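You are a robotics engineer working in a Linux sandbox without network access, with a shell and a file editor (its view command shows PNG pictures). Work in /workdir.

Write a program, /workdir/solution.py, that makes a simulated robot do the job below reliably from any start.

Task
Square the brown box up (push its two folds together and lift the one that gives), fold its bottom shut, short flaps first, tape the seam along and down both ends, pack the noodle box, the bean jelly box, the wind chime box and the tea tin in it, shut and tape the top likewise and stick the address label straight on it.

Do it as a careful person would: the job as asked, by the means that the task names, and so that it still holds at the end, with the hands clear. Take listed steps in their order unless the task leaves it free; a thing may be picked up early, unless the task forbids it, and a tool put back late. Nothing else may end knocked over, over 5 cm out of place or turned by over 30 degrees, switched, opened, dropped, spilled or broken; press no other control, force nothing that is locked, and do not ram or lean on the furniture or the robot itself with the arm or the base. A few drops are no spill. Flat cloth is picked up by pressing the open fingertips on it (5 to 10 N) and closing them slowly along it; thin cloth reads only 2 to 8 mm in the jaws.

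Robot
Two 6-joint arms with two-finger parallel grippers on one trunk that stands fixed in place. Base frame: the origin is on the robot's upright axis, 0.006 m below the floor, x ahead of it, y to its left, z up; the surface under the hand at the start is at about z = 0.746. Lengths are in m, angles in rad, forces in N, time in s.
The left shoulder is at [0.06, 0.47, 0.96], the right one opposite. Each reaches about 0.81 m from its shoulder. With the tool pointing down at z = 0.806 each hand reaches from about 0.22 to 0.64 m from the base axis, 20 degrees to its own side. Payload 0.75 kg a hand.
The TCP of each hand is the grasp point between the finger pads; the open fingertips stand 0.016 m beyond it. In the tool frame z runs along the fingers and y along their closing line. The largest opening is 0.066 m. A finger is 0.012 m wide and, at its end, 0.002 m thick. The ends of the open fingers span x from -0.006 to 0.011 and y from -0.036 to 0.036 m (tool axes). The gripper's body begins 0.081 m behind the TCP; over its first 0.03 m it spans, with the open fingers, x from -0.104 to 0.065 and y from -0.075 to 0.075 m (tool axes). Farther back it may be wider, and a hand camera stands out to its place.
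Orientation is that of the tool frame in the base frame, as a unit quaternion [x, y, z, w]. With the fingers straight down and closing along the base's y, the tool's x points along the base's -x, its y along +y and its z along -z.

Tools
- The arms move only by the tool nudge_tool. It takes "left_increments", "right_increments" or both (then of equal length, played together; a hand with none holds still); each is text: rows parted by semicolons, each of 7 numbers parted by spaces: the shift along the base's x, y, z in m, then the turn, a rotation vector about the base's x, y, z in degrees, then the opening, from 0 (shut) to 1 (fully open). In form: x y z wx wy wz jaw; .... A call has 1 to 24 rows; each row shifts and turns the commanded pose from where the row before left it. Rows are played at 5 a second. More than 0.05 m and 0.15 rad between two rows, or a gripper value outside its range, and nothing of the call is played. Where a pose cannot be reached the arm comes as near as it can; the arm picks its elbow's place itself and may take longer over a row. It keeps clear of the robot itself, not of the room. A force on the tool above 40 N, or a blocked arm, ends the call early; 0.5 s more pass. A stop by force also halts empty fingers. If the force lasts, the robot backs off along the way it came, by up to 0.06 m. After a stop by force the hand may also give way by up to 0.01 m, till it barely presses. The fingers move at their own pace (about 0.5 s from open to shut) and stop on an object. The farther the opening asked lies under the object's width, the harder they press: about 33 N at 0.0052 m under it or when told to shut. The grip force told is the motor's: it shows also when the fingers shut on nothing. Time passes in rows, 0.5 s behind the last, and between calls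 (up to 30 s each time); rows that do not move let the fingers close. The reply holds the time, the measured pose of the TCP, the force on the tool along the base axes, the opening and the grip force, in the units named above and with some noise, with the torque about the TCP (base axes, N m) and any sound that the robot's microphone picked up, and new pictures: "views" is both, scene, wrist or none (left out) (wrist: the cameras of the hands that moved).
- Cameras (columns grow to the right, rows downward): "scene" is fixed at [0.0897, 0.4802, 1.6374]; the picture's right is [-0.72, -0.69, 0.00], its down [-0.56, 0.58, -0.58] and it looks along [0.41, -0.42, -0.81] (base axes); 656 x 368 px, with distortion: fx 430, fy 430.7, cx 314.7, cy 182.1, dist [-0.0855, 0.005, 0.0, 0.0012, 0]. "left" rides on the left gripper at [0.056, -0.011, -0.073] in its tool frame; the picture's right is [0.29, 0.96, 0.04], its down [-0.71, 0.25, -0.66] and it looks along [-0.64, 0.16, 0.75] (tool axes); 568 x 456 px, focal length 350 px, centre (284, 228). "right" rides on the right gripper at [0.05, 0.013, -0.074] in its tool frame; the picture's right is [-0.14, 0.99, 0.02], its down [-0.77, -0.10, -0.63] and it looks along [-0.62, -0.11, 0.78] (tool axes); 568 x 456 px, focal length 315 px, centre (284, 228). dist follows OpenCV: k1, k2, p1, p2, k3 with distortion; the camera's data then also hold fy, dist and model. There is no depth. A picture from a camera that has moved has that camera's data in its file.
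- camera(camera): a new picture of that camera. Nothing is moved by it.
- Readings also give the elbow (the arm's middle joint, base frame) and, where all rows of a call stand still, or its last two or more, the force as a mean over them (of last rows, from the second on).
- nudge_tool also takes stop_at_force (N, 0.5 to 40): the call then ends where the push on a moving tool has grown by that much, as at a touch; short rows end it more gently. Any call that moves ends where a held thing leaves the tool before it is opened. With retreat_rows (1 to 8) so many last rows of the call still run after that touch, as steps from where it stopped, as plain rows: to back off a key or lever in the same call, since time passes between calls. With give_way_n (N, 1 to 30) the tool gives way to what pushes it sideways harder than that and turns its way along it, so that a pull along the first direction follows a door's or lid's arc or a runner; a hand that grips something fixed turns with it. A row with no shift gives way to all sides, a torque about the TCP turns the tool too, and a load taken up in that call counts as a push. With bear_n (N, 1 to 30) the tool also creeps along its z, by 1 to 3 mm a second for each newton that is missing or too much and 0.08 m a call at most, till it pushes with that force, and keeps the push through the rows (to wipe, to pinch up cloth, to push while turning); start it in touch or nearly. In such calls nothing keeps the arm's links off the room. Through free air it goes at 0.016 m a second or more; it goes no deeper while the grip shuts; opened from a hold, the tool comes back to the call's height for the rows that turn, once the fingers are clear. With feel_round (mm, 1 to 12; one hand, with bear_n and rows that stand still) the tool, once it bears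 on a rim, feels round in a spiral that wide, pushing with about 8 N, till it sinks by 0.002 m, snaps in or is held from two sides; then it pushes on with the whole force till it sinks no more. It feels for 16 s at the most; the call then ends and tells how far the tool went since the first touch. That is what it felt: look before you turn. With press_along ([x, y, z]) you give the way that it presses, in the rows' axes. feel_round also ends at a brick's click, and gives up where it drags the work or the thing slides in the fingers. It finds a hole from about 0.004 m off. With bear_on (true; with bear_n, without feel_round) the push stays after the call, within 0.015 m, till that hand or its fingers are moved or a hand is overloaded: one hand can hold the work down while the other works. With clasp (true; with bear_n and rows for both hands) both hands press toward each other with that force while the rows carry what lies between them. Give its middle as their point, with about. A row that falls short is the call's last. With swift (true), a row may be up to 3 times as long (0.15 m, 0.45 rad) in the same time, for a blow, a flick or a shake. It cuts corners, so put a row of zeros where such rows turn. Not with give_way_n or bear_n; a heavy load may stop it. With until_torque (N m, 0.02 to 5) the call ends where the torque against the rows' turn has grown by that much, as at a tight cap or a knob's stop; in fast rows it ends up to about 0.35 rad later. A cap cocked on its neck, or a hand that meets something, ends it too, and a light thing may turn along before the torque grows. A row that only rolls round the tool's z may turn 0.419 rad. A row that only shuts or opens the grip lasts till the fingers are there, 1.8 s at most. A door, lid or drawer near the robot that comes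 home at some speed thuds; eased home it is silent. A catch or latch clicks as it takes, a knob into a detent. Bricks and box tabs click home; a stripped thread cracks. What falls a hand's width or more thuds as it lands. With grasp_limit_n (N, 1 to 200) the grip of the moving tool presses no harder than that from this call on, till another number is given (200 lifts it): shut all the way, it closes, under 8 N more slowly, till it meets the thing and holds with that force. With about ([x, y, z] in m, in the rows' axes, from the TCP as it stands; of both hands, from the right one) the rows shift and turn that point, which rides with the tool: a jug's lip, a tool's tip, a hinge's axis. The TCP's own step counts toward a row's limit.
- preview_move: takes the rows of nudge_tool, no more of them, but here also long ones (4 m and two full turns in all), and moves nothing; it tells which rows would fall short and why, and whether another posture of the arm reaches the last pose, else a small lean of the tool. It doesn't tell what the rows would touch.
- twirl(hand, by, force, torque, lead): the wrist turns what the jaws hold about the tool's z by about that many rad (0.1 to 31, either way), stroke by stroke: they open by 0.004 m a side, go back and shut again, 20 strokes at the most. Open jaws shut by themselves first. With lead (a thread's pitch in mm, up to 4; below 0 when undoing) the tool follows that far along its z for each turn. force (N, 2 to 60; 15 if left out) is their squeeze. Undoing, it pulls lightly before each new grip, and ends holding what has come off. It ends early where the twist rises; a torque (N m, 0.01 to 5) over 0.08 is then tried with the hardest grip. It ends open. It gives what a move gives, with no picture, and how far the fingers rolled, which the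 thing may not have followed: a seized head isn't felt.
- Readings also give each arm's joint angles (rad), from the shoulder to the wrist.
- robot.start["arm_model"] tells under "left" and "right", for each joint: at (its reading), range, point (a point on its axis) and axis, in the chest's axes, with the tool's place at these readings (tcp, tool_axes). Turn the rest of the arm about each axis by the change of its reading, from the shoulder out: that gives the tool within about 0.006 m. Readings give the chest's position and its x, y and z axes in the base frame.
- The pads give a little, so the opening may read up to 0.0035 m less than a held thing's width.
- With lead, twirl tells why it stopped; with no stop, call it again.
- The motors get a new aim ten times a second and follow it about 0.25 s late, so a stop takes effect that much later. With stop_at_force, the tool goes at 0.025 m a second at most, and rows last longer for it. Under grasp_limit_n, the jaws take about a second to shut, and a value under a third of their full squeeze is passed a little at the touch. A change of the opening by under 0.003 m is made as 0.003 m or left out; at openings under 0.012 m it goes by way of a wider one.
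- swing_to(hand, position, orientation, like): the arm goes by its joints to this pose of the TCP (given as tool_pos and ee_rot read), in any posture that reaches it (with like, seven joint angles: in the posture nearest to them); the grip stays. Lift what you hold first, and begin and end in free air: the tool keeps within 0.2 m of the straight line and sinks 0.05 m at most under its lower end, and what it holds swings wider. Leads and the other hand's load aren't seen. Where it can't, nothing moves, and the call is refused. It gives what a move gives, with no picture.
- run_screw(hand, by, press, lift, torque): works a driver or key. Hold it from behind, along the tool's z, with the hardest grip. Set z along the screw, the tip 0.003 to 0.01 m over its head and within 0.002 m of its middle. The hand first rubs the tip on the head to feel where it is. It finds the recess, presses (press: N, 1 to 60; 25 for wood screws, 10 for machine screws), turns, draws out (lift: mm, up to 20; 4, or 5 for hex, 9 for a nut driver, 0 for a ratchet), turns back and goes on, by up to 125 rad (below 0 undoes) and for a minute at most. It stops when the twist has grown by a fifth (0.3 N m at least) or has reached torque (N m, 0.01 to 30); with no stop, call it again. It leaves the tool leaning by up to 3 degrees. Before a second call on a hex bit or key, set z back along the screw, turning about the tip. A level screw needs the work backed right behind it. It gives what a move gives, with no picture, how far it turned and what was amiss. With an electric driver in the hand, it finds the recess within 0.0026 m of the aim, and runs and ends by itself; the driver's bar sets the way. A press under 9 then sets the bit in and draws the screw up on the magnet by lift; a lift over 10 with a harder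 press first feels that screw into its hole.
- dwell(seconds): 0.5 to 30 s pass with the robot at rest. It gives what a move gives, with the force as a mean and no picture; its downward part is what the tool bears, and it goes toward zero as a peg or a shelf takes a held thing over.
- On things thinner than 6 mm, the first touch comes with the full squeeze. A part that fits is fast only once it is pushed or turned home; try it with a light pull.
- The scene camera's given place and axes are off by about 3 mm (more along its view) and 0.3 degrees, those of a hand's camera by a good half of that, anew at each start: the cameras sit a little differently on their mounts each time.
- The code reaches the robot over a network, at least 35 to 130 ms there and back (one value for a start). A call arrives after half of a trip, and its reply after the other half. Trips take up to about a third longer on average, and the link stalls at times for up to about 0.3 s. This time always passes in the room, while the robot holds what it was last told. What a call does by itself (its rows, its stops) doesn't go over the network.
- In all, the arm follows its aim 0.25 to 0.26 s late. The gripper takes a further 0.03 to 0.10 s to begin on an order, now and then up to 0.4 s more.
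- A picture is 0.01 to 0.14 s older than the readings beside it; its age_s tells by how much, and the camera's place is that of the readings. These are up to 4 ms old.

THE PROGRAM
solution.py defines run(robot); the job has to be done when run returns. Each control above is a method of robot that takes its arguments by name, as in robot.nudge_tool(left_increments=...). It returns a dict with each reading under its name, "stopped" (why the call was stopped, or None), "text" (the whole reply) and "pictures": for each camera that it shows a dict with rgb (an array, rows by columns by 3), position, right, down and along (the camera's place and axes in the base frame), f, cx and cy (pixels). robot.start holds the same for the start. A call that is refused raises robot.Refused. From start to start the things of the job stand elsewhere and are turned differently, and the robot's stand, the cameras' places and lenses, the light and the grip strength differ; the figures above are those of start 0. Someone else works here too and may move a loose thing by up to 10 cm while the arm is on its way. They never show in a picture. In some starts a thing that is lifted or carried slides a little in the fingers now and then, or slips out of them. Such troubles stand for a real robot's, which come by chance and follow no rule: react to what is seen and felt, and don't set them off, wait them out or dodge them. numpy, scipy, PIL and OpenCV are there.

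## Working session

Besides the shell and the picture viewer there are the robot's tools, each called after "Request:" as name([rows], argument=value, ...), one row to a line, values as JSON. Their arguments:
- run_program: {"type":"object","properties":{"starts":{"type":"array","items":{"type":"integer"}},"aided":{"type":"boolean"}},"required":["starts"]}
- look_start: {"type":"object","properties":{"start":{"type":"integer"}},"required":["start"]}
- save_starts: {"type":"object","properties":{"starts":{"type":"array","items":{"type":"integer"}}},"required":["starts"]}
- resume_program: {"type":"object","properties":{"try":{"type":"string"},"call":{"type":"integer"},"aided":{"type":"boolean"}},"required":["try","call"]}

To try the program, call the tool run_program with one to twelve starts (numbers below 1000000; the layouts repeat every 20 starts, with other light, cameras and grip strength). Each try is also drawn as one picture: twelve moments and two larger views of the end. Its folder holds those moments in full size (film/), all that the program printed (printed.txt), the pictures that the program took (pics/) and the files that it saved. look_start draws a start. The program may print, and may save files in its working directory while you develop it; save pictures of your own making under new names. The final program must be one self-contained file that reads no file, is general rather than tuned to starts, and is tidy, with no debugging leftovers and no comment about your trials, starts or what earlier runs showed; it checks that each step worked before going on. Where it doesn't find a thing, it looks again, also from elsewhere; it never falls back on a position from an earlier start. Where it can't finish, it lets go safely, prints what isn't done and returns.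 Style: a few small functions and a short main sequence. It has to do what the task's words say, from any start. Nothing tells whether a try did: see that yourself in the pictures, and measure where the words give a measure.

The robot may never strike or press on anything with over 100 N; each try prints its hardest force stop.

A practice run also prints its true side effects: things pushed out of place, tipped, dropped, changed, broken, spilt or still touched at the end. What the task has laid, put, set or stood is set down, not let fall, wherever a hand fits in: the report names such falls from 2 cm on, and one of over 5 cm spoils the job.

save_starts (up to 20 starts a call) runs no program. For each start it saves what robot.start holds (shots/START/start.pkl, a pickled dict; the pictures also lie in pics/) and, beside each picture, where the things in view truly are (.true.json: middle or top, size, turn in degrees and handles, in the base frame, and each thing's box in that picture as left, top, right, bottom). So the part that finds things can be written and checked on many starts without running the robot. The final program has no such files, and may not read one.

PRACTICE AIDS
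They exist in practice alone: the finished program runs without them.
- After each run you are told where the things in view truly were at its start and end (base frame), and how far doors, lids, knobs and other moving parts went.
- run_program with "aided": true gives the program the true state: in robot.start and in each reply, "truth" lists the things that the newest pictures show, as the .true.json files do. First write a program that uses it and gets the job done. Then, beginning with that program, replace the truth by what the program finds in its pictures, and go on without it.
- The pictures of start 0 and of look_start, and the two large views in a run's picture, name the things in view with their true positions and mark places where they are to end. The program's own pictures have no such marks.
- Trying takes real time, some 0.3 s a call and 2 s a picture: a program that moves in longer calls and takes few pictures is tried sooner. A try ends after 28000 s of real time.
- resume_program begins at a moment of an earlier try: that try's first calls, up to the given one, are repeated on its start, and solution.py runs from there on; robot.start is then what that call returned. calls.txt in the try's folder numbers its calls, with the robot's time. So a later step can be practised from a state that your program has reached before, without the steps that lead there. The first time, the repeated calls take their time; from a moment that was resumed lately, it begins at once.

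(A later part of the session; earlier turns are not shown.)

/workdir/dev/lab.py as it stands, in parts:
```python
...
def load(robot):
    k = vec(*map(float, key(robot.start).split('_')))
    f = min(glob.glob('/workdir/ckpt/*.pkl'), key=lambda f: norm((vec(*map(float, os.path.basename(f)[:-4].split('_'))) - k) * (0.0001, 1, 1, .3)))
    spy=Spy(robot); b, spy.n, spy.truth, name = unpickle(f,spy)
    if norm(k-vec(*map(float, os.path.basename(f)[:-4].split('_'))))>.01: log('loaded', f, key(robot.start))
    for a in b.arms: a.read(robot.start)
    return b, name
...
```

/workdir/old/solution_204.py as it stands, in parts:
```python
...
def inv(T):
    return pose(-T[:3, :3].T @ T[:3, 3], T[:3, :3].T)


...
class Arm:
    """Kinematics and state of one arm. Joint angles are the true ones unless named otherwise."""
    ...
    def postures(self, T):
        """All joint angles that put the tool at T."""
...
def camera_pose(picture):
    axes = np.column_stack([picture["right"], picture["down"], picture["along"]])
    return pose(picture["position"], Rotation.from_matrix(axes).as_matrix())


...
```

```bash
cd /workdir; tail -32 runs/204_start610/calls.txt | tr '\n' ';'; ls runs/204_start610/pics | grep png | tail -8 | tr '\n' ' '; cat src/b_arm.py
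```

```text
193 371.9 s camera;194 374.8 s nudge_tool;195 376.9 s nudge_tool;196 382.1 s nudge_tool;197 387.4 s nudge_tool;198 388.4 s nudge_tool;199 389.6 s nudge_tool;200 391.4 s nudge_tool;201 392.4 s dwell;202 392.5 s camera;203 393.6 s dwell;204 393.6 s camera;205 396.3 s nudge_tool;206 397.4 s dwell;207 397.4 s camera;208 400.1 s nudge_tool;209 401.1 s dwell;210 401.2 s camera;211 405.0 s nudge_tool;212 407.9 s nudge_tool;213 409.3 s nudge_tool;214 410.3 s dwell;215 410.5 s camera;216 411.5 s nudge_tool;217 413.1 s nudge_tool;218 414.2 s nudge_tool;219 419.0 s nudge_tool;220 424.4 s nudge_tool;221 427.6 s nudge_tool;222 430.6 s nudge_tool;223 431.6 s dwell;224 431.7 s camera;224_right.png 226_scene.png 236_right.png 238_scene.png 241_right.png 244_right.png 249_right.png 259_right.png # ---------------------------------------------------------------- arms

UPPER_ARM, FOREARM, HAND, CRANK = 0.3059, 0.300, 0.200, 0.1965
JOINT_LOW = vec(-1.0, -1.78, 0.06, -3.0, -1.8, -3.0)
JOINT_HIGH = vec(2.0, 1.19, 3.05, 3.0, 2.15, 3.0)
FRICTION = vec(0.0026, 0.009, 0.007, 0.002, 0.004, 0.003)  # how far a joint trails its command
LOAD_FRICTION = vec(0, 0.44, 0, 0, 0, 0)  # and how much more, as a share of its sag
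STIFFNESS = vec(110, 230, 700, 85, 140, 16)  # N m / rad
LEVER = vec(0.5, 0.5, 0.4, 0.2, 0.22, 0.12)  # about how far a joint moves the hand, m / rad
PARKED = vec(-0.1, -0.4, 1.8, 0, 1.6, 0)
OPEN = 0.066
TIP = shift(0.003, 0, 0.016)  # midway between the fingertips, in the tool frame

Plan = namedtuple("Plan", "cost q way opening choice")


def tip_at(T, p, z, y):
    """The tool pose with the fingertips at p, the fingers along z and closing along y, all in the frame T."""
    return T @ pointing(p, z, y) @ inv(TIP)


def finger_parts(opening):
    """The corners of the two fingers in the tool frame."""
    sections = [((-0.002, 0.008), (0.0, 0.002), 0.016), ((-0.03, 0.03), (0.005, 0.031), -0.054),
                ((-0.03, 0.03), (0.0, 0.031), -0.072)]
    return [np.array([(xs[i], side * (opening / 2 + ys[j]), z) for i in (0, 1) for j in (0, 1) for xs, ys, z in ends])
            for side in (-1, 1) for ends in zip(sections, sections[1:])]


PALM = [span(BASE, low, high).corners for low, high in (
    ((-0.02, -0.075, -0.096), (0.02, 0.075, -0.072)), ((-0.035, -0.04, -0.2), (0.035, 0.04, -0.096)),
    ((0.02, -0.03, -0.11), (0.068, 0.03, -0.067)), ((-0.117, -0.027, -0.145), (-0.035, 0.027, -0.092)))]


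@lru_cache(maxsize=None)
def hand_skin(opening):
    return np.vstack([skin(part, 0.011) for part in finger_parts(opening)] + [skin(part, 0.016) for part in PALM])


class Arm:
    """Kinematics and state of one arm. Joint angles are the true ones unless named otherwise."""

    def __init__(self, name, start):
        self.name = name
        self.sign = -1.0 if name == "left" else 1.0
        self.shoulder = np.add(start["chest position"], start["arm_model"][name]["point"][1])
        tool = pose(start[name + "_tool_pos"], Rotation.from_quat(start[name + "_ee_rot"]).as_matrix())
        self.camera = inv(tool) @ camera_pose(start["pictures"][name])
        self.mount_error = BASE
        self.offset = np.zeros(6)  # true joint angles less their readings
        self.opening, self.busy = OPEN, False  # it is busy while it holds the box down
        self.carry()
        self.read(start)
        self.lose_track()

    def read(self, reply):
        self.reading = np.delete(reply[self.name + "_joint angles"], 2)
        self.width, self.squeeze = reply[self.name + "_gripper_width"], reply[self.name + "_grasp_force"]
        self.force = norm(reply[self.name + "_contact_force"])

    def lose_track(self):
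        """Guess the commanded pose from the readings, till the next swing sets it anew."""
        self.lost = True
        self.trim = np.zeros(6)  # lasting difference between reading and command
        self.lead = np.zeros(6)  # how far the command runs ahead to overcome friction
        self.wanted = self.reading
        self.command = self.step_to(self.q)

    def carry(self, thing=None):
        """Note what the hand holds, given in the tool frame."""
        self.held, self.cargo, self.weight = (thing, thing.blocks(), thing.kind.weight) if thing else (None, [], 0.0)
        self.cargo_skin = [block.skin for block in self.cargo]

    @property
    def q(self):
        return self.reading + self.offset

    @property
    def goal(self):
        return self.wanted + self.offset

    @property
    def at(self):
        """Where the tool is."""
        return self.fk(self.q)

    @property
    def aim(self):
        """Where the tool was last sent."""
        return self.fk(self.goal)

    def links(self, q):
        """Elbow, wrist and tool pose."""
        base = rot(Z * self.sign * q[0])
        elbow = self.shoulder + base @ vec(np.sin(q[1] + CRANK), 0, np.cos(q[1] + CRANK)) * UPPER_ARM
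        fore = base @ rot(Y * (q[1] + q[2]))
        wrist = elbow + fore[:, 2] * FOREARM
        R = fore @ rot(Z * self.sign * q[3]) @ rot(Y * q[4]) @ rot(Z * self.sign * q[5])
        return elbow, wrist, pose(wrist + R[:, 2] * HAND, R)

    def fk(self, q):
        return self.links(q)[2]

    def postures(self, T):
        """All joint angles that put the tool at T."""
        w = T[:3, 3] - T[:3, 2] * HAND - self.shoulder
        d = norm(w)
        if not 0.19 < d < UPPER_ARM + FOREARM - 0.006:
            return []
        yaw, lean = np.arctan2(w[1], w[0]), np.arctan2(np.hypot(w[0], w[1]), w[2])
        upper = lean - np.arccos((UPPER_ARM ** 2 + d * d - FOREARM ** 2) / (2 * UPPER_ARM * d)) - CRANK
        fore = lean + np.arccos((FOREARM ** 2 + d * d - UPPER_ARM ** 2) / (2 * FOREARM * d))
        M = (rot(Z * yaw) @ rot(Y * fore)).T @ T[:3, :3]
        both = [vec(self.sign * yaw, upper, fore - upper, self.sign * np.arctan2(k * M[1, 2], k * M[0, 2]),
                    k * np.arccos(np.clip(M[2, 2], -1, 1)), self.sign * np.arctan2(k * M[2, 1], -k * M[2, 0]))
                for k in (1, -1)]
        return [q for q in both if np.all((JOINT_LOW < q - self.offset) & (q - self.offset < JOINT_HIGH))]

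    def ik(self, T, near):
        found = self.postures(T)
        if not found:
            raise Trouble(f"the {self.name} hand cannot reach {T[:3, 3].round(3)}")
        return min(found, key=lambda q: np.abs(q - near).sum())

    def strain(self, q):
        """How awkward a posture is: stretched, near a straight wrist, near a stop or with the elbow out. 1 is the most to use."""
        stretch = norm(self.links(q)[1] - self.shoulder) + 0.009 * self.weight
        to_stop = np.minimum(q - self.offset - JOINT_LOW, JOINT_HIGH - q + self.offset).min()
        elbow_out = -np.sin(q[1]) * np.sin(q[0]) * (self.sign < 0)
        return max((stretch - 0.5) / 0.075, (0.45 - abs(q[4] - self.offset[4])) / 0.25, (0.3 - to_stop) / 0.27, elbow_out / 0.2,
                   -q[1] / 0.7, 0)

    def give(self, q, force, point):
        """How far the joints give under a force at a point of the tool frame."""
        elbow, wrist, T = self.links(q)
        across = rot(Z * self.sign * q[0]) @ Y
        axes = [Z * self.sign, across, across, unit(wrist - elbow) * self.sign,
                T[:3, :3] @ rot(-Z * self.sign * q[5]) @ Y, T[:3, 2] * self.sign]
        levers = apply(T, point) - [self.shoulder, self.shoulder, elbow, wrist, wrist, wrist]
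        return np.sum(np.cross(levers, force) * axes, axis=1) / STIFFNESS

    def pressing(self, T, force, point=TIP[:3, 3]):
        """The pose to aim at so that the tool, held up at T, presses with that force, or as hard as the force limit allows."""
        outward = abs(force @ unit(T[:3, 3] - self.shoulder))  # this way the joints' friction counts toward the limit
        force = force / max((norm(force) + 0.7 * outward) / 33, 1)
        return next((self.fk(q + self.give(q, force, point)) for q in self.postures(T)), T)

    def sag(self, q):
        """How far the joints give under the weight of the arm and its cargo."""
        elbow, wrist, T = self.links(q)
        out = rot(Z * self.sign * q[0]) @ X
        hand, fore = T[:3, 3] - wrist, unit(wrist - elbow)
        pitch_axis = T[:3, :3] @ rot(-Z * self.sign * q[5]) @ Y
        a, b, c = (elbow - self.shoulder) @ out, (wrist - elbow) @ out, hand @ out
        own = vec(0, 0.065 * a + 0.012 * b + 0.016 * c + 0.0065, 0.008 * (b + c) + 0.0036,
                  -0.04 * self.sign * np.cross(fore, hand)[2], -0.017 * np.cross(pitch_axis, hand)[2], 0)
        return own + (self.give(q, -self.weight * Z, self.cargo[0].T[:3, 3]) if self.weight else 0)

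    def step_to(self, q):
        """Make q the goal and return the command that brings the arm there."""
        sag = self.sag(q)
        friction = FRICTION + LOAD_FRICTION * sag
        self.lead = np.clip(self.lead + 4 * (q - self.goal), -friction, friction)
        self.wanted = q - self.offset
        return self.fk(self.wanted + self.lead - sag - self.trim)

    def hand_points(self, T, opening):
        """Points on the hand and its cargo."""
        return apply(T, np.vstack([hand_skin(round(opening, 3))] + self.cargo_skin))

    def limbs(self, q):
        """Upper arm and forearm as blocks."""
        elbow, wrist, _ = self.links(q)
        across = rot(Z * self.sign * q[0]) @ Y
        return [Block(pointing((a + b) / 2, b - a, across), vec(thick, 0.09, 0.35))
                for a, b, thick in ((self.shoulder, elbow, 0.13), (elbow, wrist, 0.07))]

    def blocks(self, q):
        """The whole arm as an obstacle."""
        T = self.fk(q)
        hand = [span(T, part.min(0), part.max(0)) for part in finger_parts(self.opening) + PALM]
        return hand + self.limbs(q) + [block.moved(T) for block in self.cargo]

    def choose(self, way_of, blocks, touched=(), breaks=(), **ranges):
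        """The best of the ways way_of(**choice), for all choices from the ranges; early values are preferred.

        A way is a list of tool poses, with free travel at its breaks; one of the ranges is the opening. Only the ends
        of the fingers may come near the touched blocks. A cost over 1 tells that the way is too tight or too far off.
        """
        best = Plan(np.inf, None, [self.aim], self.opening, None)
        for ranks in sorted(itertools.product(*(range(len(values)) for values in ranges.values())), key=sum):
            if 0.02 * sum(ranks) > best.cost:
                break
            choice = {name: values[k] for (name, values), k in zip(ranges.items(), ranks)}
            way, points = way_of(**choice), hand_skin(round(choice["opening"], 3))
            parts = np.split(np.array(way), breaks)
            efforts = [self.effort(part) for part in parts]
            cost, q = max(effort for effort, _ in efforts) + 0.02 * sum(ranks), efforts[0][1]
            tight = 0.0
            for T in itertools.chain.from_iterable(map(densely, parts)):
                if cost + tight >= best.cost:
                    break
                room = min(clearance(self.hand_points(T, choice["opening"]), blocks),
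                           clearance(apply(T, points[points[:, 2] < -0.03]), touched))
                tight = max(tight, max(1.2 - room / 0.012, 0) ** 2)
            if cost + tight < best.cost:
                best = Plan(cost + tight, q, way, choice["opening"], choice)
        return best

    def follow(self, way, q):
        """The postures along a way that is begun in the posture q, and more between them where they differ much."""
        path = [q]
        for A, B in zip(way, way[1:]):
            parts = int(np.abs(self.ik(B, path[-1]) - path[-1]).max() / 0.7) + 1
            for T in [blend(A, B, k / parts) for k in range(1, parts)] + [B]:
                path.append(self.ik(T, path[-1]))
        return path

    def effort(self, way):
        """How hard it is on the arm to follow a way, and the posture to begin it in."""
        options = [(np.inf, None)]
        for q in self.postures(way[0]):
            with suppress(Trouble):
                path = self.follow(way, q)
                if np.abs(np.diff(path, axis=0)).max(initial=0) < 1.2:
                    options.append((0.7 * max(map(self.strain, path)) ** 3 + 0.08 * norm((q - self.goal) * LEVER), q))
        return min(options, key=lambda option: option[0])

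    def exits(self, q):
        """Postures by which the hand may get from q out into free air."""
        T = self.fk(q)
        out = unit((T[:3, 3] - self.shoulder) * (1, 1, 0))
        steps = [up * (Z - out * up) + aside * np.cross(Z, out) - back * T[:3, 2]
                 for back, aside, up in itertools.product((0, 0.05), (0, 0.05, -0.05), (0, 0.06, 0.14, 0.24))]
        near = [self.ik(shift(step) @ T, q) for step in steps[1:] if self.postures(shift(step) @ T)]
        high = [vec(pan, *lift, *q[3:]) for pan in (q[0], 0.15, 0.5) for lift in ((-0.1, 1.6), (-0.1, 1.2))]
        return [k for k in near + high if self.strain(k) <= max(1, self.strain(q))]

    def route(self, q, blocks, tight=False):
        """The shortest chain of joint moves from the present goal to q that keeps clear of the blocks.

        Near its ends it may come as near to each block as it is there, and a tight route as near to all as to the nearest.
        """
        def room(k):
            forearm = self.limbs(k)[1].corners
            gaps = np.minimum(clearances(self.hand_points(self.fk(k), max(self.opening, self.width)), blocks),
                              clearances(np.vstack(np.linspace(forearm[::2], forearm[1::2], 8)), blocks) + 0.01)
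            return gaps.min(initial=1) if tight else gaps

        def free(k):
            first, last = (gaps - 0.003 + 0.06 * norm((k - end) * LEVER) for end, gaps in ends)
            return np.all(room(k) > np.minimum(first, last).clip(max=0.02))

        @lru_cache(maxsize=None)
        def barred(a, b):
            between = np.linspace(nodes[a], nodes[b], int(lengths[a, b] / 0.014) + 2)
            return not all(map(free, np.random.default_rng(0).permutation(between)))

        ends = [(k, room(k)) for k in (self.goal, q)]
        nodes = np.array([self.goal, q, *filter(free, self.exits(self.goal) + self.exits(q))])
        lengths = np.linalg.norm((nodes - nodes[:, None]) * LEVER, axis=2) + 0.01
        while (onward := dijkstra(lengths, indices=1, return_predecessors=True)[1])[0] >= 0:
            chain = [0]
            while chain[-1] != 1 and not barred(chain[-1], onward[chain[-1]]):
                chain.append(onward[chain[-1]])
            if chain[-1] == 1:
                return nodes[chain]
            lengths[onward[chain[-1]], chain[-1]] = np.inf
        if tight:
            raise Trouble(f"there is no clear way for the {self.name} arm")
        return self.route(q, blocks, tight=True)


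def row_text(A, B, opening):
    return " ".join(f"{v:.6f}" for v in (*(B - A)[:3, 3], *np.degrees(rotvec(B @ inv(A))), min(opening / OPEN, 1)))


class Motion:
    """Moves both arms."""

    def __init__(self, robot):
        self.robot, self.heard = robot, []
        self.left, self.right = self.arms = Arm("left", robot.start), Arm("right", robot.start)

    def other(self, arm):
        return self.right if arm is self.left else self.left

    def call(self, control, arms=(), **arguments):
        """Use one of the robot's controls, which moves the given arms."""
        try:
            reply = getattr(self.robot, control)(**arguments)
        except self.robot.Refused as refusal:
            raise Trouble(f"the robot refused a move: {refusal}")
        for arm in self.arms:
            arm.read(reply)
        self.heard += re.findall(r"\w+", "".join(re.findall(r"heard:(.*)", reply["text"])))
        if reply["stopped"] or "out of reach" in reply["text"] and "grasp_limit_n" not in arguments:
            for arm in self.arms if reply["stopped"] else arms:
                arm.lose_track()
            kind = Missed if "left the tool" in reply["text"] else OutOfReach if "out of reach" in reply["text"] else Blocked
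            raise kind(f"a move was cut short: {reply['stopped'] or 'out of reach'}")
        return reply

    def wait(self, seconds):
        self.call("dwell", seconds=seconds)

    def swing(self, arm, q):
        """Go to q through free air; this also makes the commanded pose known."""
        arm.command, arm.lost = arm.step_to(q), False
        self.call("swing_to", [arm], hand=arm.name, position=arm.command[:3, 3].tolist(),
                  orientation=Rotation.from_matrix(arm.command[:3, :3]).as_quat().tolist(),
                  like=np.insert(q - arm.offset, 2, 0).tolist())

    def play(self, paths, **options):
        """Follow joint paths, one for each arm that moves; the shorter path waits at its end."""
        rows = {arm: [] for arm in paths}
        for arm, path in paths.items():
            if arm.lost:
                self.swing(arm, path[0])
        for k in range(max(map(len, paths.values()))):
            targets = {arm: arm.step_to(path[min(k, len(path) - 1)]) for arm, path in paths.items()}
            parts = max(int(max(apart(arm.command, T) / (0.048, 0.145))) + 1 for arm, T in targets.items())
            for arm, T in targets.items():
                way = [blend(arm.command, T, part / parts) for part in range(parts + 1)]
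                rows[arm] += [row_text(A, B, arm.opening) for A, B in zip(way, way[1:])]
                arm.command = T
        count = len(next(iter(rows.values())))
        for chunk in np.array_split(np.arange(count), (count + 23) // 24):
            texts = {arm.name + "_increments": ";".join(rows[arm][k] for k in chunk) for arm in paths}
            self.call("nudge_tool", paths, **texts, **options)

    def move(self, ways, speed=0.1):
        """Go along straight lines through the given poses, the arms keeping in step."""
        paths = {arm: [arm.goal] for arm in ways}
        for targets in zip(*ways.values()):
            legs = {arm: (arm.fk(paths[arm][-1]), T) for arm, T in zip(ways, targets)}
            parts = max(int(max(apart(*leg) / (speed / 5, min(speed * 1.4, 0.13)))) + 1 for leg in legs.values())
            for (arm, leg), k in itertools.product(legs.items(), range(parts)):
                paths[arm].append(arm.ik(blend(*leg, (k + 1) / parts), paths[arm][-1]))
                if np.abs(paths[arm][-1] - paths[arm][-2]).max() > 0.7:
                    raise Trouble(f"the {arm.name} wrist would flip")
        self.play({arm: path[1:] for arm, path in paths.items()})

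    def go(self, arm, *way, speed=0.1):
        self.move({arm: way}, speed)

    def travel(self, arm, q, blocks):
        """Go to the posture q by a clear route."""
        blocks = blocks + self.other(arm).blocks(self.other(arm).q)
        arm.trim = arm.trim / 2
        for last_try in (False, False, True):
            chain = arm.route(q, blocks)
            pace = np.maximum(LEVER / (0.025 if arm.cargo else 0.045), 1 / 0.16)
            path = [k for a, b in zip(chain, chain[1:]) for k in np.linspace(a, b, int(norm((b - a) * pace)) + 2)][1:]
            try:
                return self.play({arm: path})
            except Blocked:
                reached = np.argmin([norm((k - arm.q) * LEVER) for k in path])
                self.swing(arm, path[max(reached - 2, 0)])
                raise
            except OutOfReach:
                if last_try:
                    raise

    def settle(self, *arms):
        """In free air, take out what is left between goal and reading."""
        for _ in range(3):
            off = [arm for arm in arms if max(apart(arm.at, arm.aim) / (0.0025, 0.02)) > 1]
            if not off:
                return
            for arm in off:
                error = arm.q - arm.goal
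                arm.trim = np.clip(arm.trim + 0.6 * error, -0.04, 0.04)
                arm.lead = arm.lead - 4 * error
            self.play({arm: [arm.goal] for arm in off})

    def grip(self, arms, opening, force=200):
        for arm in arms:
            arm.opening = opening
        self.play({arm: [arm.goal] * 2 for arm in arms}, grasp_limit_n=force)
```

```bash
cd /workdir && cat src/h_tape.py
```

```text
# ---------------------------------------------------------------- taping

DOWN_ENDS = 0.049  # how far the roller goes down each end
ON_ENDS = 4.5  # how hard it presses there; more would push the box away
CANT = 0.035  # of the roller on the ends, which keeps the gun's side plate off the card


def way_to_lift(bench, gun):
    return bench.right.choose(lambda opening, spin: lifting(bench, gun, spin), bench.loose(GUN), opening=[0.04],
                              spin=(180, 175, 185, 170, 190))


def swing_up(q):
    """Postures from q to one in which the hand points level and the gun cannot sag. At first its nose rises straight up."""
    return [q, vec(q[0] + 0.9, -0.1, 1.6, -1.4, 1.6, q[5]), vec(0.3, -0.1, 1.6, -1.4, -0.6, q[5])]


def check_gun(bench, from_left=False):
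    """See how the gun sits in the fingers, since it may have slid or sagged in them."""
    def held(values):
        return gun.moved(TIP @ slight(values) @ inv(grasp(hold_on(gun, 180), 0) @ TIP))

    def blocks_of(values):
        return [block.moved(arm.at @ held(values).T) for block in (ROLL, HANDLE, ROLLER)]

    arm, gun, views = bench.right, bench.things[GUN], [bench.snap(bench.right)]
    hidden = [views[0].cover([span(arm.at @ TIP, (-0.007, -0.02, -0.024), (0.015, 0.02, 0.021)).corners]) > 0]
    if from_left:
        views.append(bench.snap(bench.left))
        hidden.append(views[1].hidden(bench.carton(), cargo=False))
    doubt = vec(0.008, 0.001, 0.002, 0.01, 0.1, 0.03)
    result = best_fit(fit(views, blocks_of, vec(0.003, 0, 0, 0, sag, 0), doubt, GUN.colour, hidden, (40, 20, 10, 5, 3))
                      for sag in (0, -0.2, -0.45))
    if result.share < 0.3:
        raise Missed("the tape gun does not sit well in the fingers")
    arm.carry(held(result.values * (1, 0, 1, 0, 1, 0)))


def take_gun(bench):
    """Pick the gun up. Where it lies too far off, or awry after slipping from the fingers, it is first slid to a better place."""
    gun, place = bench.find(GUN), bench.gun_place
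    if too_far(bench, gun) > 0.02:
        clear_gun(bench)
    if place and max(apart(gun.T, place.T) / (0.05, 0.15)) > 1:
        slide_gun(bench, [place.T])
    make_room(bench, gun_lane(bench), GOODS)
    arm, plan = bench.right, way_to_lift(bench, bench.things[GUN])
    take(bench, arm, GUN, plan)
    bench.go(arm, *plan.way[2:], speed=0.06)
    for posture in swing_up(arm.goal)[1:]:
        bench.travel(arm, posture, [])
    check_gun(bench)


def put_gun(bench):
    arm, plan = bench.right, way_to_lift(bench, bench.gun_place)
    postures = swing_up(arm.follow(plan.way, plan.q)[-1])
    bench.reach(arm, plan._replace(q=postures.pop(), cost=0))
    for posture in postures[::-1]:
        bench.travel(arm, posture, [])
    with suppress(Blocked):
        bench.go(arm, *(raised(T, 0.008) for T in plan.way[:0:-1]), plan.way[1], speed=0.06)
    release(bench, arm, plan.way[1], plan.opening)
    bench.go(arm, plan.way[0])
    note_gun_moved(bench)


def hold_beside_seam(bench):
    """Move the left hand from astride the seam to the edge of the box, where the gun can pass it."""
    def way_of(opening, bearing, lean):
        T = tip_at(box.T @ level(-0.01, 0.066, TOP + 0.002, bearing), (0, 0, 0), (-sin(lean), 0, -cos(lean)), -Y)
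        return [raised(T, 0.025), T]

    arm, box = bench.left, bench.box
    lane = span(box.T, (-0.4, -0.2, 0), (0.2, 0.045, 0.4))
    plan = arm.choose(way_of, [lane], opening=[0], bearing=(135, 125, 145, 115), lean=(42, 50, 58))
    bench.go(arm, raised(arm.at, 0.025), speed=0.06)
    arm.opening = plan.opening
    bench.travel(arm, plan.q, bench.carton())
    hold_down(bench, plan.way[1])


def twist_under(torque, squeeze):
    """How far the gun's handle turns between the fingers, which it pries apart."""
    twists = np.arange(20)
    return np.interp(torque, squeeze * (0.025 + 0.022 * sin(twists)) / cos(twists) ** 2, twists)


def run_tape(bench):
    """Roll the tape up the far end, along the seam and down the near end, roll back over that end, and part it."""
    def on_box(x, z, side, lean, force, gap=0.0, twist=0.0):
        """The tool pose, the push and the roller's place in the tool frame. The side is 0 on the far end and 90 on top."""
        outward = vec(cos(side), 0, sin(side))
        middle = vec(x, 0, TOP + z) + (ROLLER.size[0] / 2 + gap) * outward
        roller = box.T @ pointing(middle, -Y - CANT * cos(side) * X, X) @ turn(Z, lean)
        T = roller @ inv(arm.held.T @ ROLLER.T) @ TIP @ turn(Z, twist) @ inv(TIP)
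        return T, -force * box.T[:3, :3] @ outward, (inv(T) @ roller)[:3, 3]

    def roll(stages):
        """Go through the stages, and lead on where the tape's drag keeps the roller from the last one."""
        (T, push, point), (before, _, start) = on_box(*stages[-1]), on_box(*stages[-2])
        ahead, lead = unit(apply(T, point) - apply(before, start)), 0.0
        for _ in range(3):
            bench.go(arm, *(shift(lead * ahead) @ arm.pressing(*on_box(*stage)) for stage in stages), speed=0.03)
            lag = (apply(T, point) - apply(arm.at, point)) @ ahead
            if lag < (0.012 if push.any() and ahead[2] < -0.9 else 0.005):
                return
            lead, stages = min(lead + lag, 0.02), stages[-1:]
        if lag > 0.02:
            raise Trouble("the tape gun is stuck")

    def up(lean):
        twist = max(twist_under(0.172 * ON_ENDS, arm.squeeze), 5)
        return [[(END, 0.05, 0, lean, 0, 0.03), (END, -DOWN_ENDS, 0, lean, 0, 0.02), (END, -DOWN_ENDS, 0, lean, 0, 0.008)],
                [(END, z, 0, lean, ON_ENDS, 0, twist) for z in [-DOWN_ENDS] * 3 + [-0.027, -0.005]],
                [(END, 0, 0, lean, 0), (END, 0.022, 0, lean, 0)]]

    def onto(inset):
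        return [(END - inset + 0.007, 0, 90, 2, 0, 0.008), (END - inset, 0, 90, 2, 0, 0.005), (END - inset, 0, 90, 2, 9)]

    def lands(inset):
        """Whether the roller comes down on the top, and not beyond its edge."""
        roll(onto(inset)[:2])
        bench.go(arm, arm.pressing(*on_box(*onto(inset)[2])), speed=0.03)
        height = (inv(box.T) @ arm.at @ arm.held.T @ ROLLER.T)[2, 3] - TOP
        print("landed", height)
        if height < 0.003:
            roll(up(2)[-1])
        return height >= 0.003

    def along(lean):
        twist = -twist_under(0.28 + 0.178 * cos(lean - 11) * ON_ENDS, arm.squeeze)
        return [[(0.03, 0, 90, 3, 11), (-0.03, 0, 90, 12, 11), (-0.075, 0, 90, 24, 10), (0.006 - END, 0, 90, 36, 8)],
                [(0.002 - END, 0, 90, 45, 1), (-END, 0, 135, lean, 0, 0.008), (-END, -0.021, 180, lean, 0, 0.012)],
                [(-END, -0.021, 180, lean, ON_ENDS)] * 2 + [(-END, z, 180, lean, ON_ENDS, 0, twist) for z in (-0.03, -DOWN_ENDS)],
                [(-END, z, 180, lean, ON_ENDS, 0, twist) for z in (-DOWN_ENDS, -0.015)],
                [(-END, -0.015, 180, lean, 0, 0.02), (-END, 0.08, 180, 30, 0, 0.05)]]

    def way_of(opening, far, near):
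        return [arm.pressing(*on_box(*stage)) for stage in sum(up(far) + [onto(0.01)] + along(near), [])]

    arm, box = bench.right, bench.box
    plan = arm.choose(way_of, bench.room(), opening=[0], far=(-3, -10, -20), near=(78, 72, 67, 62, 58, 54))
    bench.reach(arm, plan)
    check_gun(bench, from_left=True)
    for stages in up(plan.choice["far"]):
        roll(stages)
    check_gun(bench, from_left=True)
    if not any(map(lands, (0.012, 0.02, 0.03))):
        raise Trouble("the tape gun does not get onto the box")
    roll([(0.085, 0, 90, 1, 10), (0.075, 0, 90, 0, 11)])
    hold_beside_seam(bench)
    for stages in along(plan.choice["near"]):
        roll(stages)


def is_taped(bench):
    """Whether tape is seen all along the seam and well down both ends."""
    def share(views, points):
        grid = apply(box.T, [points + y * Y for y in (-0.045, -0.008, 0.008, 0.045)])
        colours = np.log([sample(np.where(view.hidden()[..., None], np.nan, cv2.blur(view.rgb, (3, 3))), view.project(grid)) + 9
                          for view in views])
        contrast = np.linalg.norm(colours[:, [1, 2]].mean(1) - colours[:, [0, 3]].mean(1), axis=2)
        print(np.fmax.reduce(contrast).round(2))
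        return np.mean(np.fmax.reduce(contrast) > 0.08)

    box, shares, views = bench.find_box(), [], []
    for arm, side in zip(bench.arms, (-20, 85)):
        end = vec(arm.sign * END, 0, TOP)
        views.append(bench.look(arm, apply(box.T, end * 0.6), side, 40, 0.32))
        shares.append(share(views[-1:], np.linspace(end - 0.014 * Z, end - 0.04 * Z, 8)))
    return min(*shares, share(views, np.linspace((-0.105, 0, TOP), (0.105, 0, TOP), 22))) > 0.93


def tape_seam(bench):
    again(bench, take_gun)
    run_tape(bench)
    bench.go(bench.left, raised(bench.left.at, 0.04))
    bench.left.busy = False
    try:
        put_gun(bench)
    except Missed:
        let_go(bench, bench.right)
    if not is_taped(bench):
        raise Trouble("the tape does not lie all along the seam")
```

View /workdir/runs/204_start610/film.png

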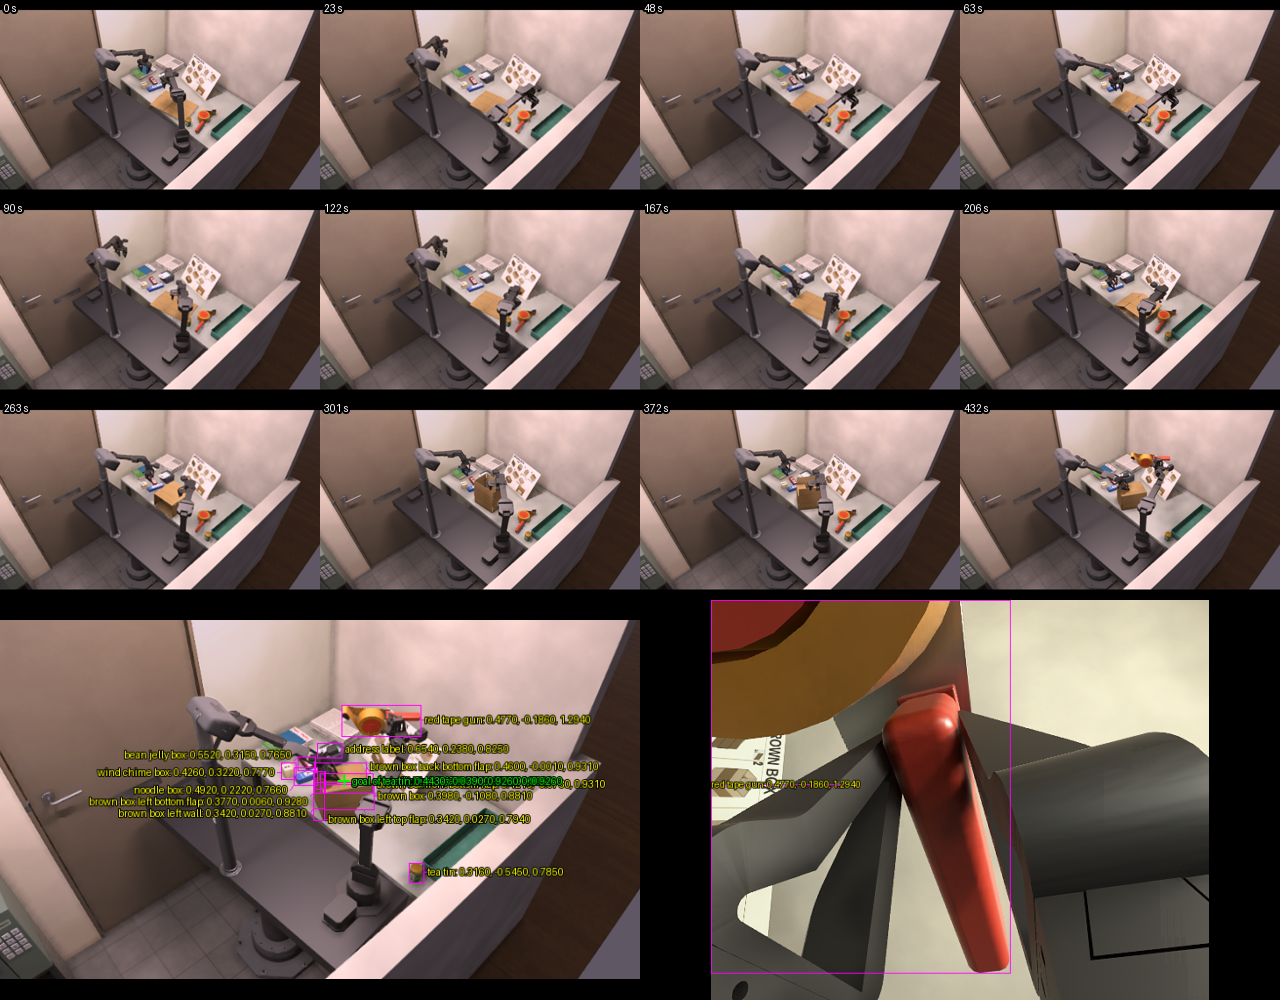

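Request:
save_starts(starts=[610])

```text
shots/610: start.pkl, pics/000_scene.true.json, pics/000_right.true.json, pics/000_left.true.json
```

```bash
cd /workdir && cat mk.sh; ls dev | tr '\n' ' '; echo; cat runs/204_start610/pics/259_right.json | tr -d ' \n' | cut -c1-600; echo; grep -n "def reach" -A 16 src/e_bench.py; grep -n "def snap" -A 14 src/e_bench.py; grep -n "def room" -A 14 src/e_bench.py; grep -n "def park" -A 8 src/e_bench.py; grep -n "def camera_pose" -A 5 src/*.py; grep -n "^GUN" -B 12 -A 5 src/d_things.py
```

```text
#!/bin/bash
# mk.sh LASTSTEP 'extra python' : writes solution.py
cd /workdir; { head -n -1 dev/main_runner.py; echo "import tr"; echo "$2"; echo "run=runner(steps,'${1:-gun}')"; } > solution.py
__pycache__ agree.py cmp.py cover.py data.py dist.py drift.py dry.py dry_more.py ed.py exp_402.py exp_runin.py feel.py gundrift.py lab.py layouts.py main_runner.py mont.py nose.py peek.py plot.py plotc.py plots.py proof.py rd.py shares.py showfit.py swingup.py t39.py t62.py t_clutter2.py tape_trace.py topview.py tp.py tq.py tr.py x_ob.py x_tf.py x_tp.py 
{"position":[0.4125,-0.2432,1.3076],"right":[-0.0362,-0.1743,0.9841],"down":[0.1751,-0.9706,-0.1655],"along":[0.9839,0.1664,0.0656],"f":306.9,"cx":284.0,"cy":228.0,"age_s":0.037}

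61:    def reach(self, arm, plan):
62-        """Bring the hand to the first pose of a plan."""
63-        if plan.cost > 3:
64-            raise Trouble(f"the {arm.name} hand has no room or no reach")
65-        arm.opening = arm.opening if arm.cargo else plan.opening
66-        self.travel(arm, plan.q, self.room() + self.carton() + [self.top(CEILING)])
67-
68-    def snap(self, arm=None):
69-        """A picture by a hand's camera or by the scene camera."""
70-        name = arm.name if arm else "scene"
71-        self.wait(0.5)
72-        view = View(self.robot.camera(camera=name)["pictures"][name], self.arms, arm)
73-        view.correct(self.scene_error)
74-        self.greys[name] = (self.greys.get(name, [np.ones((1, 3))]) + [view.table_grey(self.table[2, 3])])[:10]
75-        view.white = np.median(np.vstack(self.greys[name]), axis=0)
76-        return view
77-
68:    def snap(self, arm=None):
69-        """A picture by a hand's camera or by the scene camera."""
70-        name = arm.name if arm else "scene"
71-        self.wait(0.5)
72-        view = View(self.robot.camera(camera=name)["pictures"][name], self.arms, arm)
73-        view.correct(self.scene_error)
74-        self.greys[name] = (self.greys.get(name, [np.ones((1, 3))]) + [view.table_grey(self.table[2, 3])])[:10]
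75-        view.white = np.median(np.vstack(self.greys[name]), axis=0)
76-        return view
77-
78-    def look(self, arm, target, side=0, elevation=55, distance=0.33, roll=0):
79-        """A picture of a point, taken about so far round from the arm's own direction and so steeply."""
80-        def way_of(opening, aside, steeper, farther):
81-            bearing = np.degrees(np.arctan2(*(target - arm.shoulder)[1::-1])) + (side + aside) * arm.sign
82-            gaze = (turn(Z, bearing) @ turn(Y, elevation + steeper))[:3, 0]
28:    def room(self):
29-        """The robot's platform, the scene camera, what leans at the back of the table and the walls at its ends."""
30-        back = self.table @ shift(DEPTH + 0.02, 0, 0) @ turn(Y, 25)
31-        return [span(BASE, (-0.4, -0.6, 0), (0.178, 0.6, 0.83)), self.scene_camera, span(back, (0, -1, 0), (1, 1, 0.3)),
32-                span(self.table, (-1, 0.61, 0), (1, 1, 1)), span(self.table, (-1, -1, 0), (1, -0.68, 1))]
33-
34-    def top(self, height=0.0):
35-        return span(self.table, (0, -1, -0.3), (1, 1, height))
36-
37-    def loose(self, but=None):
38-        return [block for kind, thing in self.things.items() if kind is not but for block in thing.blocks()]
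39-
40-    def carton(self):
41-        return self.box.blocks() if self.box else []
42-
100:    def park(self, arm):
101-        self.reach(arm, Plan(0, PARKED, None, OPEN, None))
102-
103-    def calibrate(self, views):
104-        """Find the flat box, and learn from pictures of it how far off the joints' readings and the cameras are."""
105-        flat = span(shift(0, 0, self.table[2, 3]), (-0.195, -0.13, 0), (0.195, 0.13, 0.01))
106-        x, y, yaw = search(views, [(flat, BROWN)], [view.hidden() for view in views], range(-180, 0, 4))[0]
107-        close = []
108-        for arm in self.arms:
src/c_view.py:7:def camera_pose(picture):
src/c_view.py-8-    axes = np.column_stack([picture["right"], picture["down"], picture["along"]])
src/c_view.py-9-    return pose(picture["position"], Rotation.from_matrix(axes).as_matrix())
src/c_view.py-10-
src/c_view.py-11-
src/c_view.py-12-def ramp(values, zero, one):
130-             yaws=range(0, 90, 5), marks=[(patch(0.054, 0.02), filled(CREAM)), (patch(0.024, 0.054), printed)], merged=False,
131-             body=lambda size: [Block(shift(0, 0, size[2] / 2), size), Block(shift(0, 0, size[2]), size * (1, 1, 0))])
132-TIN = Kind("tea tin", either(GREEN, GOLD), size=vec(0.05, 0.05, 0.07), spins=range(0, 360, 30), yaws=(0,), enough=0.45, leans=95,
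133-           marks=[(patch(0.05, 0.015, DRUM), filled(GREEN)), (patch(0.05, 0.066, DRUM), filled(GOLD))])
134-GOODS = (NOODLES, JELLY, CHIME, TIN)
135-
136-HANDLE = span(BASE, (-0.1524, -0.0267, 0.0153), (-0.0236, -0.0073, 0.0427))
137-NECK = span(BASE, (-0.08, -0.0267, 0.0153), (-0.0236, -0.0073, 0.0427))  # the part of the handle that is in view from close by
138-ROLL = span(BASE, (-0.017, -0.045, 0.005), (0.091, 0.063, 0.054), DRUM)
139-HUB = span(BASE, (-0.001, -0.029, 0.054), (0.075, 0.047, 0.055), DRUM)
140-ROLLER = span(BASE, (0.1295, -0.0625, 0.003), (0.1535, -0.0385, 0.055), DRUM)
141-NOSE = span(BASE, (0.06, -0.055, 0.0), (0.14, -0.015, 0.055))
142:GUN = Kind("tape gun", either(RED, ORANGE), yaws=range(0, 360, 6), spins=(180, 0), force=200, weight=4.7, run_in=-0.012,
143-           enough=0.45, marks=[(HUB, RED), (HANDLE, RED)], body=lambda size: [ROLL, HANDLE, NECK], openings=lambda size: [0.046],
144-           bulk=lambda size: [ROLL, ROLLER, NOSE, HANDLE], hold=lambda size: vec(-0.033, -0.017, 0.021), other_holds=(-0.05,))
145-
146-SHEET = span(BASE, (-0.038, -0.057, 0.075), (0.038, 0.057, 0.0755))
147-HEADER = span(BASE, (-0.038, 0.037, 0.075), (0.038, 0.057, 0.075))
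```

```bash
cd /workdir && cat > dev/x610.py <<'E'
import sys,pickle,json,glob
sys.path.insert(0,'/workdir')
import importlib.util
sp=importlib.util.spec_from_file_location('S','/workdir/old/solution_204.py'); S=importlib.util.module_from_spec(sp); sp.loader.exec_module(S)
from types import SimpleNamespace
import numpy as np
np.set_printoptions(precision=3,suppress=True,linewidth=150)
st=pickle.load(open('shots/610/start.pkl','rb'))
arm=S.Arm('right',st)
for n in (244,249,259):
    d=json.load(open(f'runs/204_start610/pics/{n}_right.json'))
    T=S.camera_pose(d)@S.inv(arm.camera)
    print(n,T[:3].round(3).tolist(),arm.postures(T))
E
python3 dev/x610.py; cat dev/main_runner.py; cat dev/tr.py | head -60; cat dev/dry.py | head -70
```

```text
244 [[-0.739, -0.673, 0.031, 0.369], [-0.659, 0.732, 0.176, -0.462], [-0.141, 0.11, -0.984, 0.965]] [array([-0.088, -0.124,  2.046,  0.192,  1.21 , -0.891]), array([-0.088, -0.124,  2.046, -2.95 , -1.21 ,  2.25 ])]
249 [[0.929, 0.37, -0.016, 0.414], [0.37, -0.929, -0.022, -0.423], [-0.023, 0.015, -1.0, 0.832]] [array([ 0.144,  0.274,  2.032, -0.026,  0.855,  2.923])]
259 [[-0.759, -0.182, 0.625, 0.498], [0.637, -0.011, 0.771, -0.217], [-0.133, 0.983, 0.124, 1.307]] [array([ 0.307, -0.102,  1.614,  1.707,  0.584, -0.216]), array([ 0.307, -0.102,  1.614, -1.434, -0.584,  2.925])]
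import sys; sys.path.insert(0,'/workdir/dev')
from tr import *
steps=dict(zip('survey lay square stand short turn bottom fetch swivel side upright turn2 spread noodles jelly chime tin top fetch2 label gun'.split(),sum(JOB.values(),[])))
run=runner(steps,'label')
"""Wraps the program's functions so that they log against the truth."""
import sys,time; sys.path.insert(0,'/workdir/dev')
import lab; from lab import *
TRUE={'noodle box':('noodle box',90,180),'bean jelly box':('bean jelly box',90,180),'wind chime box':('wind chime box',0,90),'tea tin':('tea tin',0,1e-3),'tape gun':('red tape gun',0,360),'address label':('address label',0,360)}
def wrapm(owner,name):
    def deco(f):
        old=getattr(owner,name); setattr(owner,name,lambda *a,**k:f(old,*a,**k))
    return deco
def off(b,t):
    n,dy,per=TRUE[t.kind.name]; tr=b.robot.truth.get(n)
    return f"{n.split()[-2]} {np.r_[(t.T[:2,3]-tr['centre'][:2])*1e3,wrap(yaw_of(t.T)-tr['yaw']-dy,per)].round().astype(int)}" if tr else n
def short(c): return ' '.join(f"{k[:4]}={v:.3g}" if np.isscalar(v) else '' for k,v in (c or {}).items())
LAST={}
lab.print=lambda *a,**k: print(*a,**k) if k else log('  >',*[np.round(x,4) if isinstance(x,(float,np.ndarray)) else x for x in a])
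@wrapm(lab,'fit')
def _(old,views,blocks_of,guess,doubt,colour,hidden,*a,**k):
    r=old(views,blocks_of,guess,doubt,colour,hidden,*a,**k); LAST.setdefault('fits',[]).append((r,views,blocks_of(r.values),hidden)); return r
def keep(b,tag):
    F=LAST.pop('fits',[])
    if F: r,views,blocks,hidden=max(F,key=lambda f:f[0].share); dump((r,[strip(v) for v in views],blocks,b),'fit_%03d_%s.pkl'%(b.robot.n,tag))
    return [int(f[0].share*100) for f in F]
def strip(v):
    w=View.__new__(View); w.__dict__={k:x for k,x in v.__dict__.items() if k not in('rgb','tint','lightness')}; return w
@wrapm(Bench,'locate')
def _(old,b,kind,views,near=None,**k):
    LAST.pop('fits',0); t,s=old(b,kind,views,near,**k); log('  locate',off(b,t),'%.2f'%s,'near' if near else '')
    if near or s<.6: keep(b,kind.name.split()[-2])
    return t,s
@wrapm(Bench,'calibrate')
def _(old,b,views):
    r=old(b,views); from data import true_flatbox
    if b.robot.truth: log('  cal',((r.values[:4]-true_flatbox(b.robot.truth))*(1e3,1e3,1e3,1)).round(1),'%.2f'%r.share)
    dump(([strip(v) for v in views],b,b.robot.truth),'scan.pkl'); keep(b,'cal'); return r
@wrapm(Bench,'find_box')
def _(old,b,*a,**k):
    LAST.pop('fits',0); before=b.box
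    try: return old(b,*a,**k)
    finally:
        s=f"  box {keep(b,'box')} moved {((b.box.T-before.T)[:2,3]*1e3).round()} {wrap(yaw_of(b.box.T)-yaw_of(before.T)):.0f} c={b.box.corner:.0f} {b.box.upper.round().astype(int)}"
        if b.robot.truth:
            T,c=true_box(b.robot); s+=f" err {((b.box.T-T)[:3,3]*1e3).round()} {wrap(yaw_of(b.box.T)-yaw_of(T),180):.1f} "+flaps_txt(b.robot.truth)
        log(s)
def flaps_txt(T):
    g=lambda n:'%.0f'%T[n]['now'] if n in T else '?'
    return 'c='+g('brown box left wall')+''.join(f" {e[0]}["+' '.join(g(f'brown box {w} {e} flap') for w in('right','back','left','front'))+']' for e in('bottom','top'))
@wrapm(Motion,'call')
def _(old,m,control,arms=(),**k):
    try: return old(m,control,arms,**k)
    except Trouble as e: log('  !',m.robot.n,str(e)[:150]); raise
PERSIST=True
def logged(step,b):
    try: step(b)
    except Trouble as e: log('RETRY',b.robot.n,repr(e)[:100],'>'.join(f'{x.name}:{x.lineno}' for x in traceback.extract_tb(e.__traceback__) if '/src/' in x.filename)); raise
@wrapm(lab,'tape_seam')
def _(old,b):
    save(b,'shut2' if b.box.lower.min()>45 else 'shut1'); old(b)
@wrapm(lab,'overbend')
def _(old,b,*a):
    save(b,'pushed'); return old(b,*a)
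def runner(steps,last=None):
"""Kinematics-only run with true places: python3 dev/dry.py first last [layouts]"""
import sys,os,time; sys.path.insert(0,'/workdir/dev'); sys.path.insert(0,'/workdir')
os.makedirs('/workdir/tmp/dry',exist_ok=True); os.chdir('/workdir/tmp/dry')
import lab; from data import *
import solution, tr; tr.TRACE.clear()
tr.log=lambda *a: OUT.append(' '.join(map(str,a)).strip()); tr.VERBOSE='-v' in sys.argv; args=[a for a in sys.argv[1:] if a!='-v']
class Fake:
    class Refused(Exception): pass
    def __init__(s,start): s.start=start; s.state=dict(start); s.t=0; s.n=0; s.truth={}
    def out(s,dt):
        s.t+=dt; s.n+=1
        for a in s.b.arms:
            s.state[a.name+'_joint angles']=np.insert(a.wanted,2,0); s.state[a.name+'_gripper_width']=a.opening; s.state[a.name+'_grasp_force']=22
            if a.opening==0:
                for t in s.b.things.values():
                    if norm(apply(t.T,t.kind.hold(t.size) if t.kind is not LABEL else (0,0,9))-apply(a.aim,TIP[:3,3]))<.035: s.state[a.name+'_gripper_width']=t.blocks()[-1].size[1]
                if a.cargo: s.state[a.name+'_gripper_width']=a.width
        return dict(s.state,text='',stopped=None)
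    def swing_to(s,**k): return s.out(2)
    def nudge_tool(s,**k): return s.out(.6+max(v.count(';')+1 for v in k.values() if isinstance(v,str))/5)
    def dwell(s,seconds): return s.out(seconds)
Bench.snap=lambda b,arm=None: None
Bench.locate=lambda b,kind,views,near=None,**k:(b.things[kind],1)
Bench.refine=lambda b,t,*a:(t,1)
def fb(b,**k):
    for a in b.free_arms():
        b.look(a,b.box.T[:3,3],0,45,.38)
    return b.box
Bench.find_box=fb
if os.path.exists('/workdir/dev/dry_more.py'): exec(open('/workdir/dev/dry_more.py').read())
names=list(solution.steps); QUIET=[]
CACHE=args[0][0]=='+'; args[0]=args[0].lstrip('+')
if ':' in args[0]: first,args[0]=args[0].split(':'); QUIET=names[:names.index(first)]
if 'square' in QUIET: solution.steps['square']=lambda b: setattr(b,'box',lying_carton(*(apply(b.box.T,(.1,0,0))[:2]*(0,1)+(b.work_spot[0],0)),b.table[2,3],yaw_of(b.box.T),90))
SURVEYS={int(l.split()[1].split('start')[1])%20:l.split()[1] for l in open('/workdir/ckpt/index.txt') if l.startswith('survey')}
for s in map(int,args[1:] or range(20)):
    OUT=[]; f=Fake(pickle.load(open(f'/workdir/shots/{s%20}/start.pkl','rb'))); b=f.b=Bench(f); t0=time.time(); o=ckpt('survey',SURVEYS[s%20]); M=BASE; o.find_clutter(unpickle(f'/workdir/runs/{SURVEYS[s%20]}/scan.pkl')[0])
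    if s>=20 or os.environ.get('SEED'):
        g=np.random.default_rng(s+1000*int(os.environ.get('SEED',0))); M=turn(Z,g.uniform(-7,6))@shift(g.uniform(.21,.37),g.uniform(-.02,.02),g.uniform(.73,.752))@inv(o.table); OUT.append('edge %.2f'%(M@o.table)[0,3])
    b.box=o.box.at(M@o.box.T); b.table=M@o.table; b.things={k:t.moved(M) for k,t in o.things.items()}; b.clutter=apply(M,o.clutter)
    if s>=100: made_up(b,s); b.robot=None; dump((b,{k:v for k,v in f.state.items() if k!='pictures'}),f'{s}_survey.pkl'); b.robot=f
    for a in b.arms: b.swing(a,PARKED)
    try:
        if CACHE: name='load'; b,f.state=unpickle(f'{s}_{QUIET[-1]}.pkl'); b.robot=f; f.b=b
        for name in names[len(QUIET) if CACHE else 1:names.index(args[0])+1]:
            k=len(OUT); solution.steps[name](b)
            b.robot=None; dump((b,{k:v for k,v in f.state.items() if k!='pictures'}),f'{s}_{name}.pkl'); b.robot=f
            OUT[:]=[o for o in OUT if not o.startswith(('>','width')+('aside','to [','by [','bring','slide')*(not tr.VERBOSE))]
            if len(OUT)>k: OUT.insert(k,f'[{name}]')
            if name in QUIET and name!='lay': del OUT[k:]
    except Exception as e: OUT.append(f'FAIL [{name}] {e} @'+'>'.join(x.name for x in traceback.extract_tb(e.__traceback__) if '/src/' in x.filename))
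    print(s,'t=%.0f cpu=%.0f'%(f.t,time.time()-t0),' | '.join(OUT),flush=True)
```

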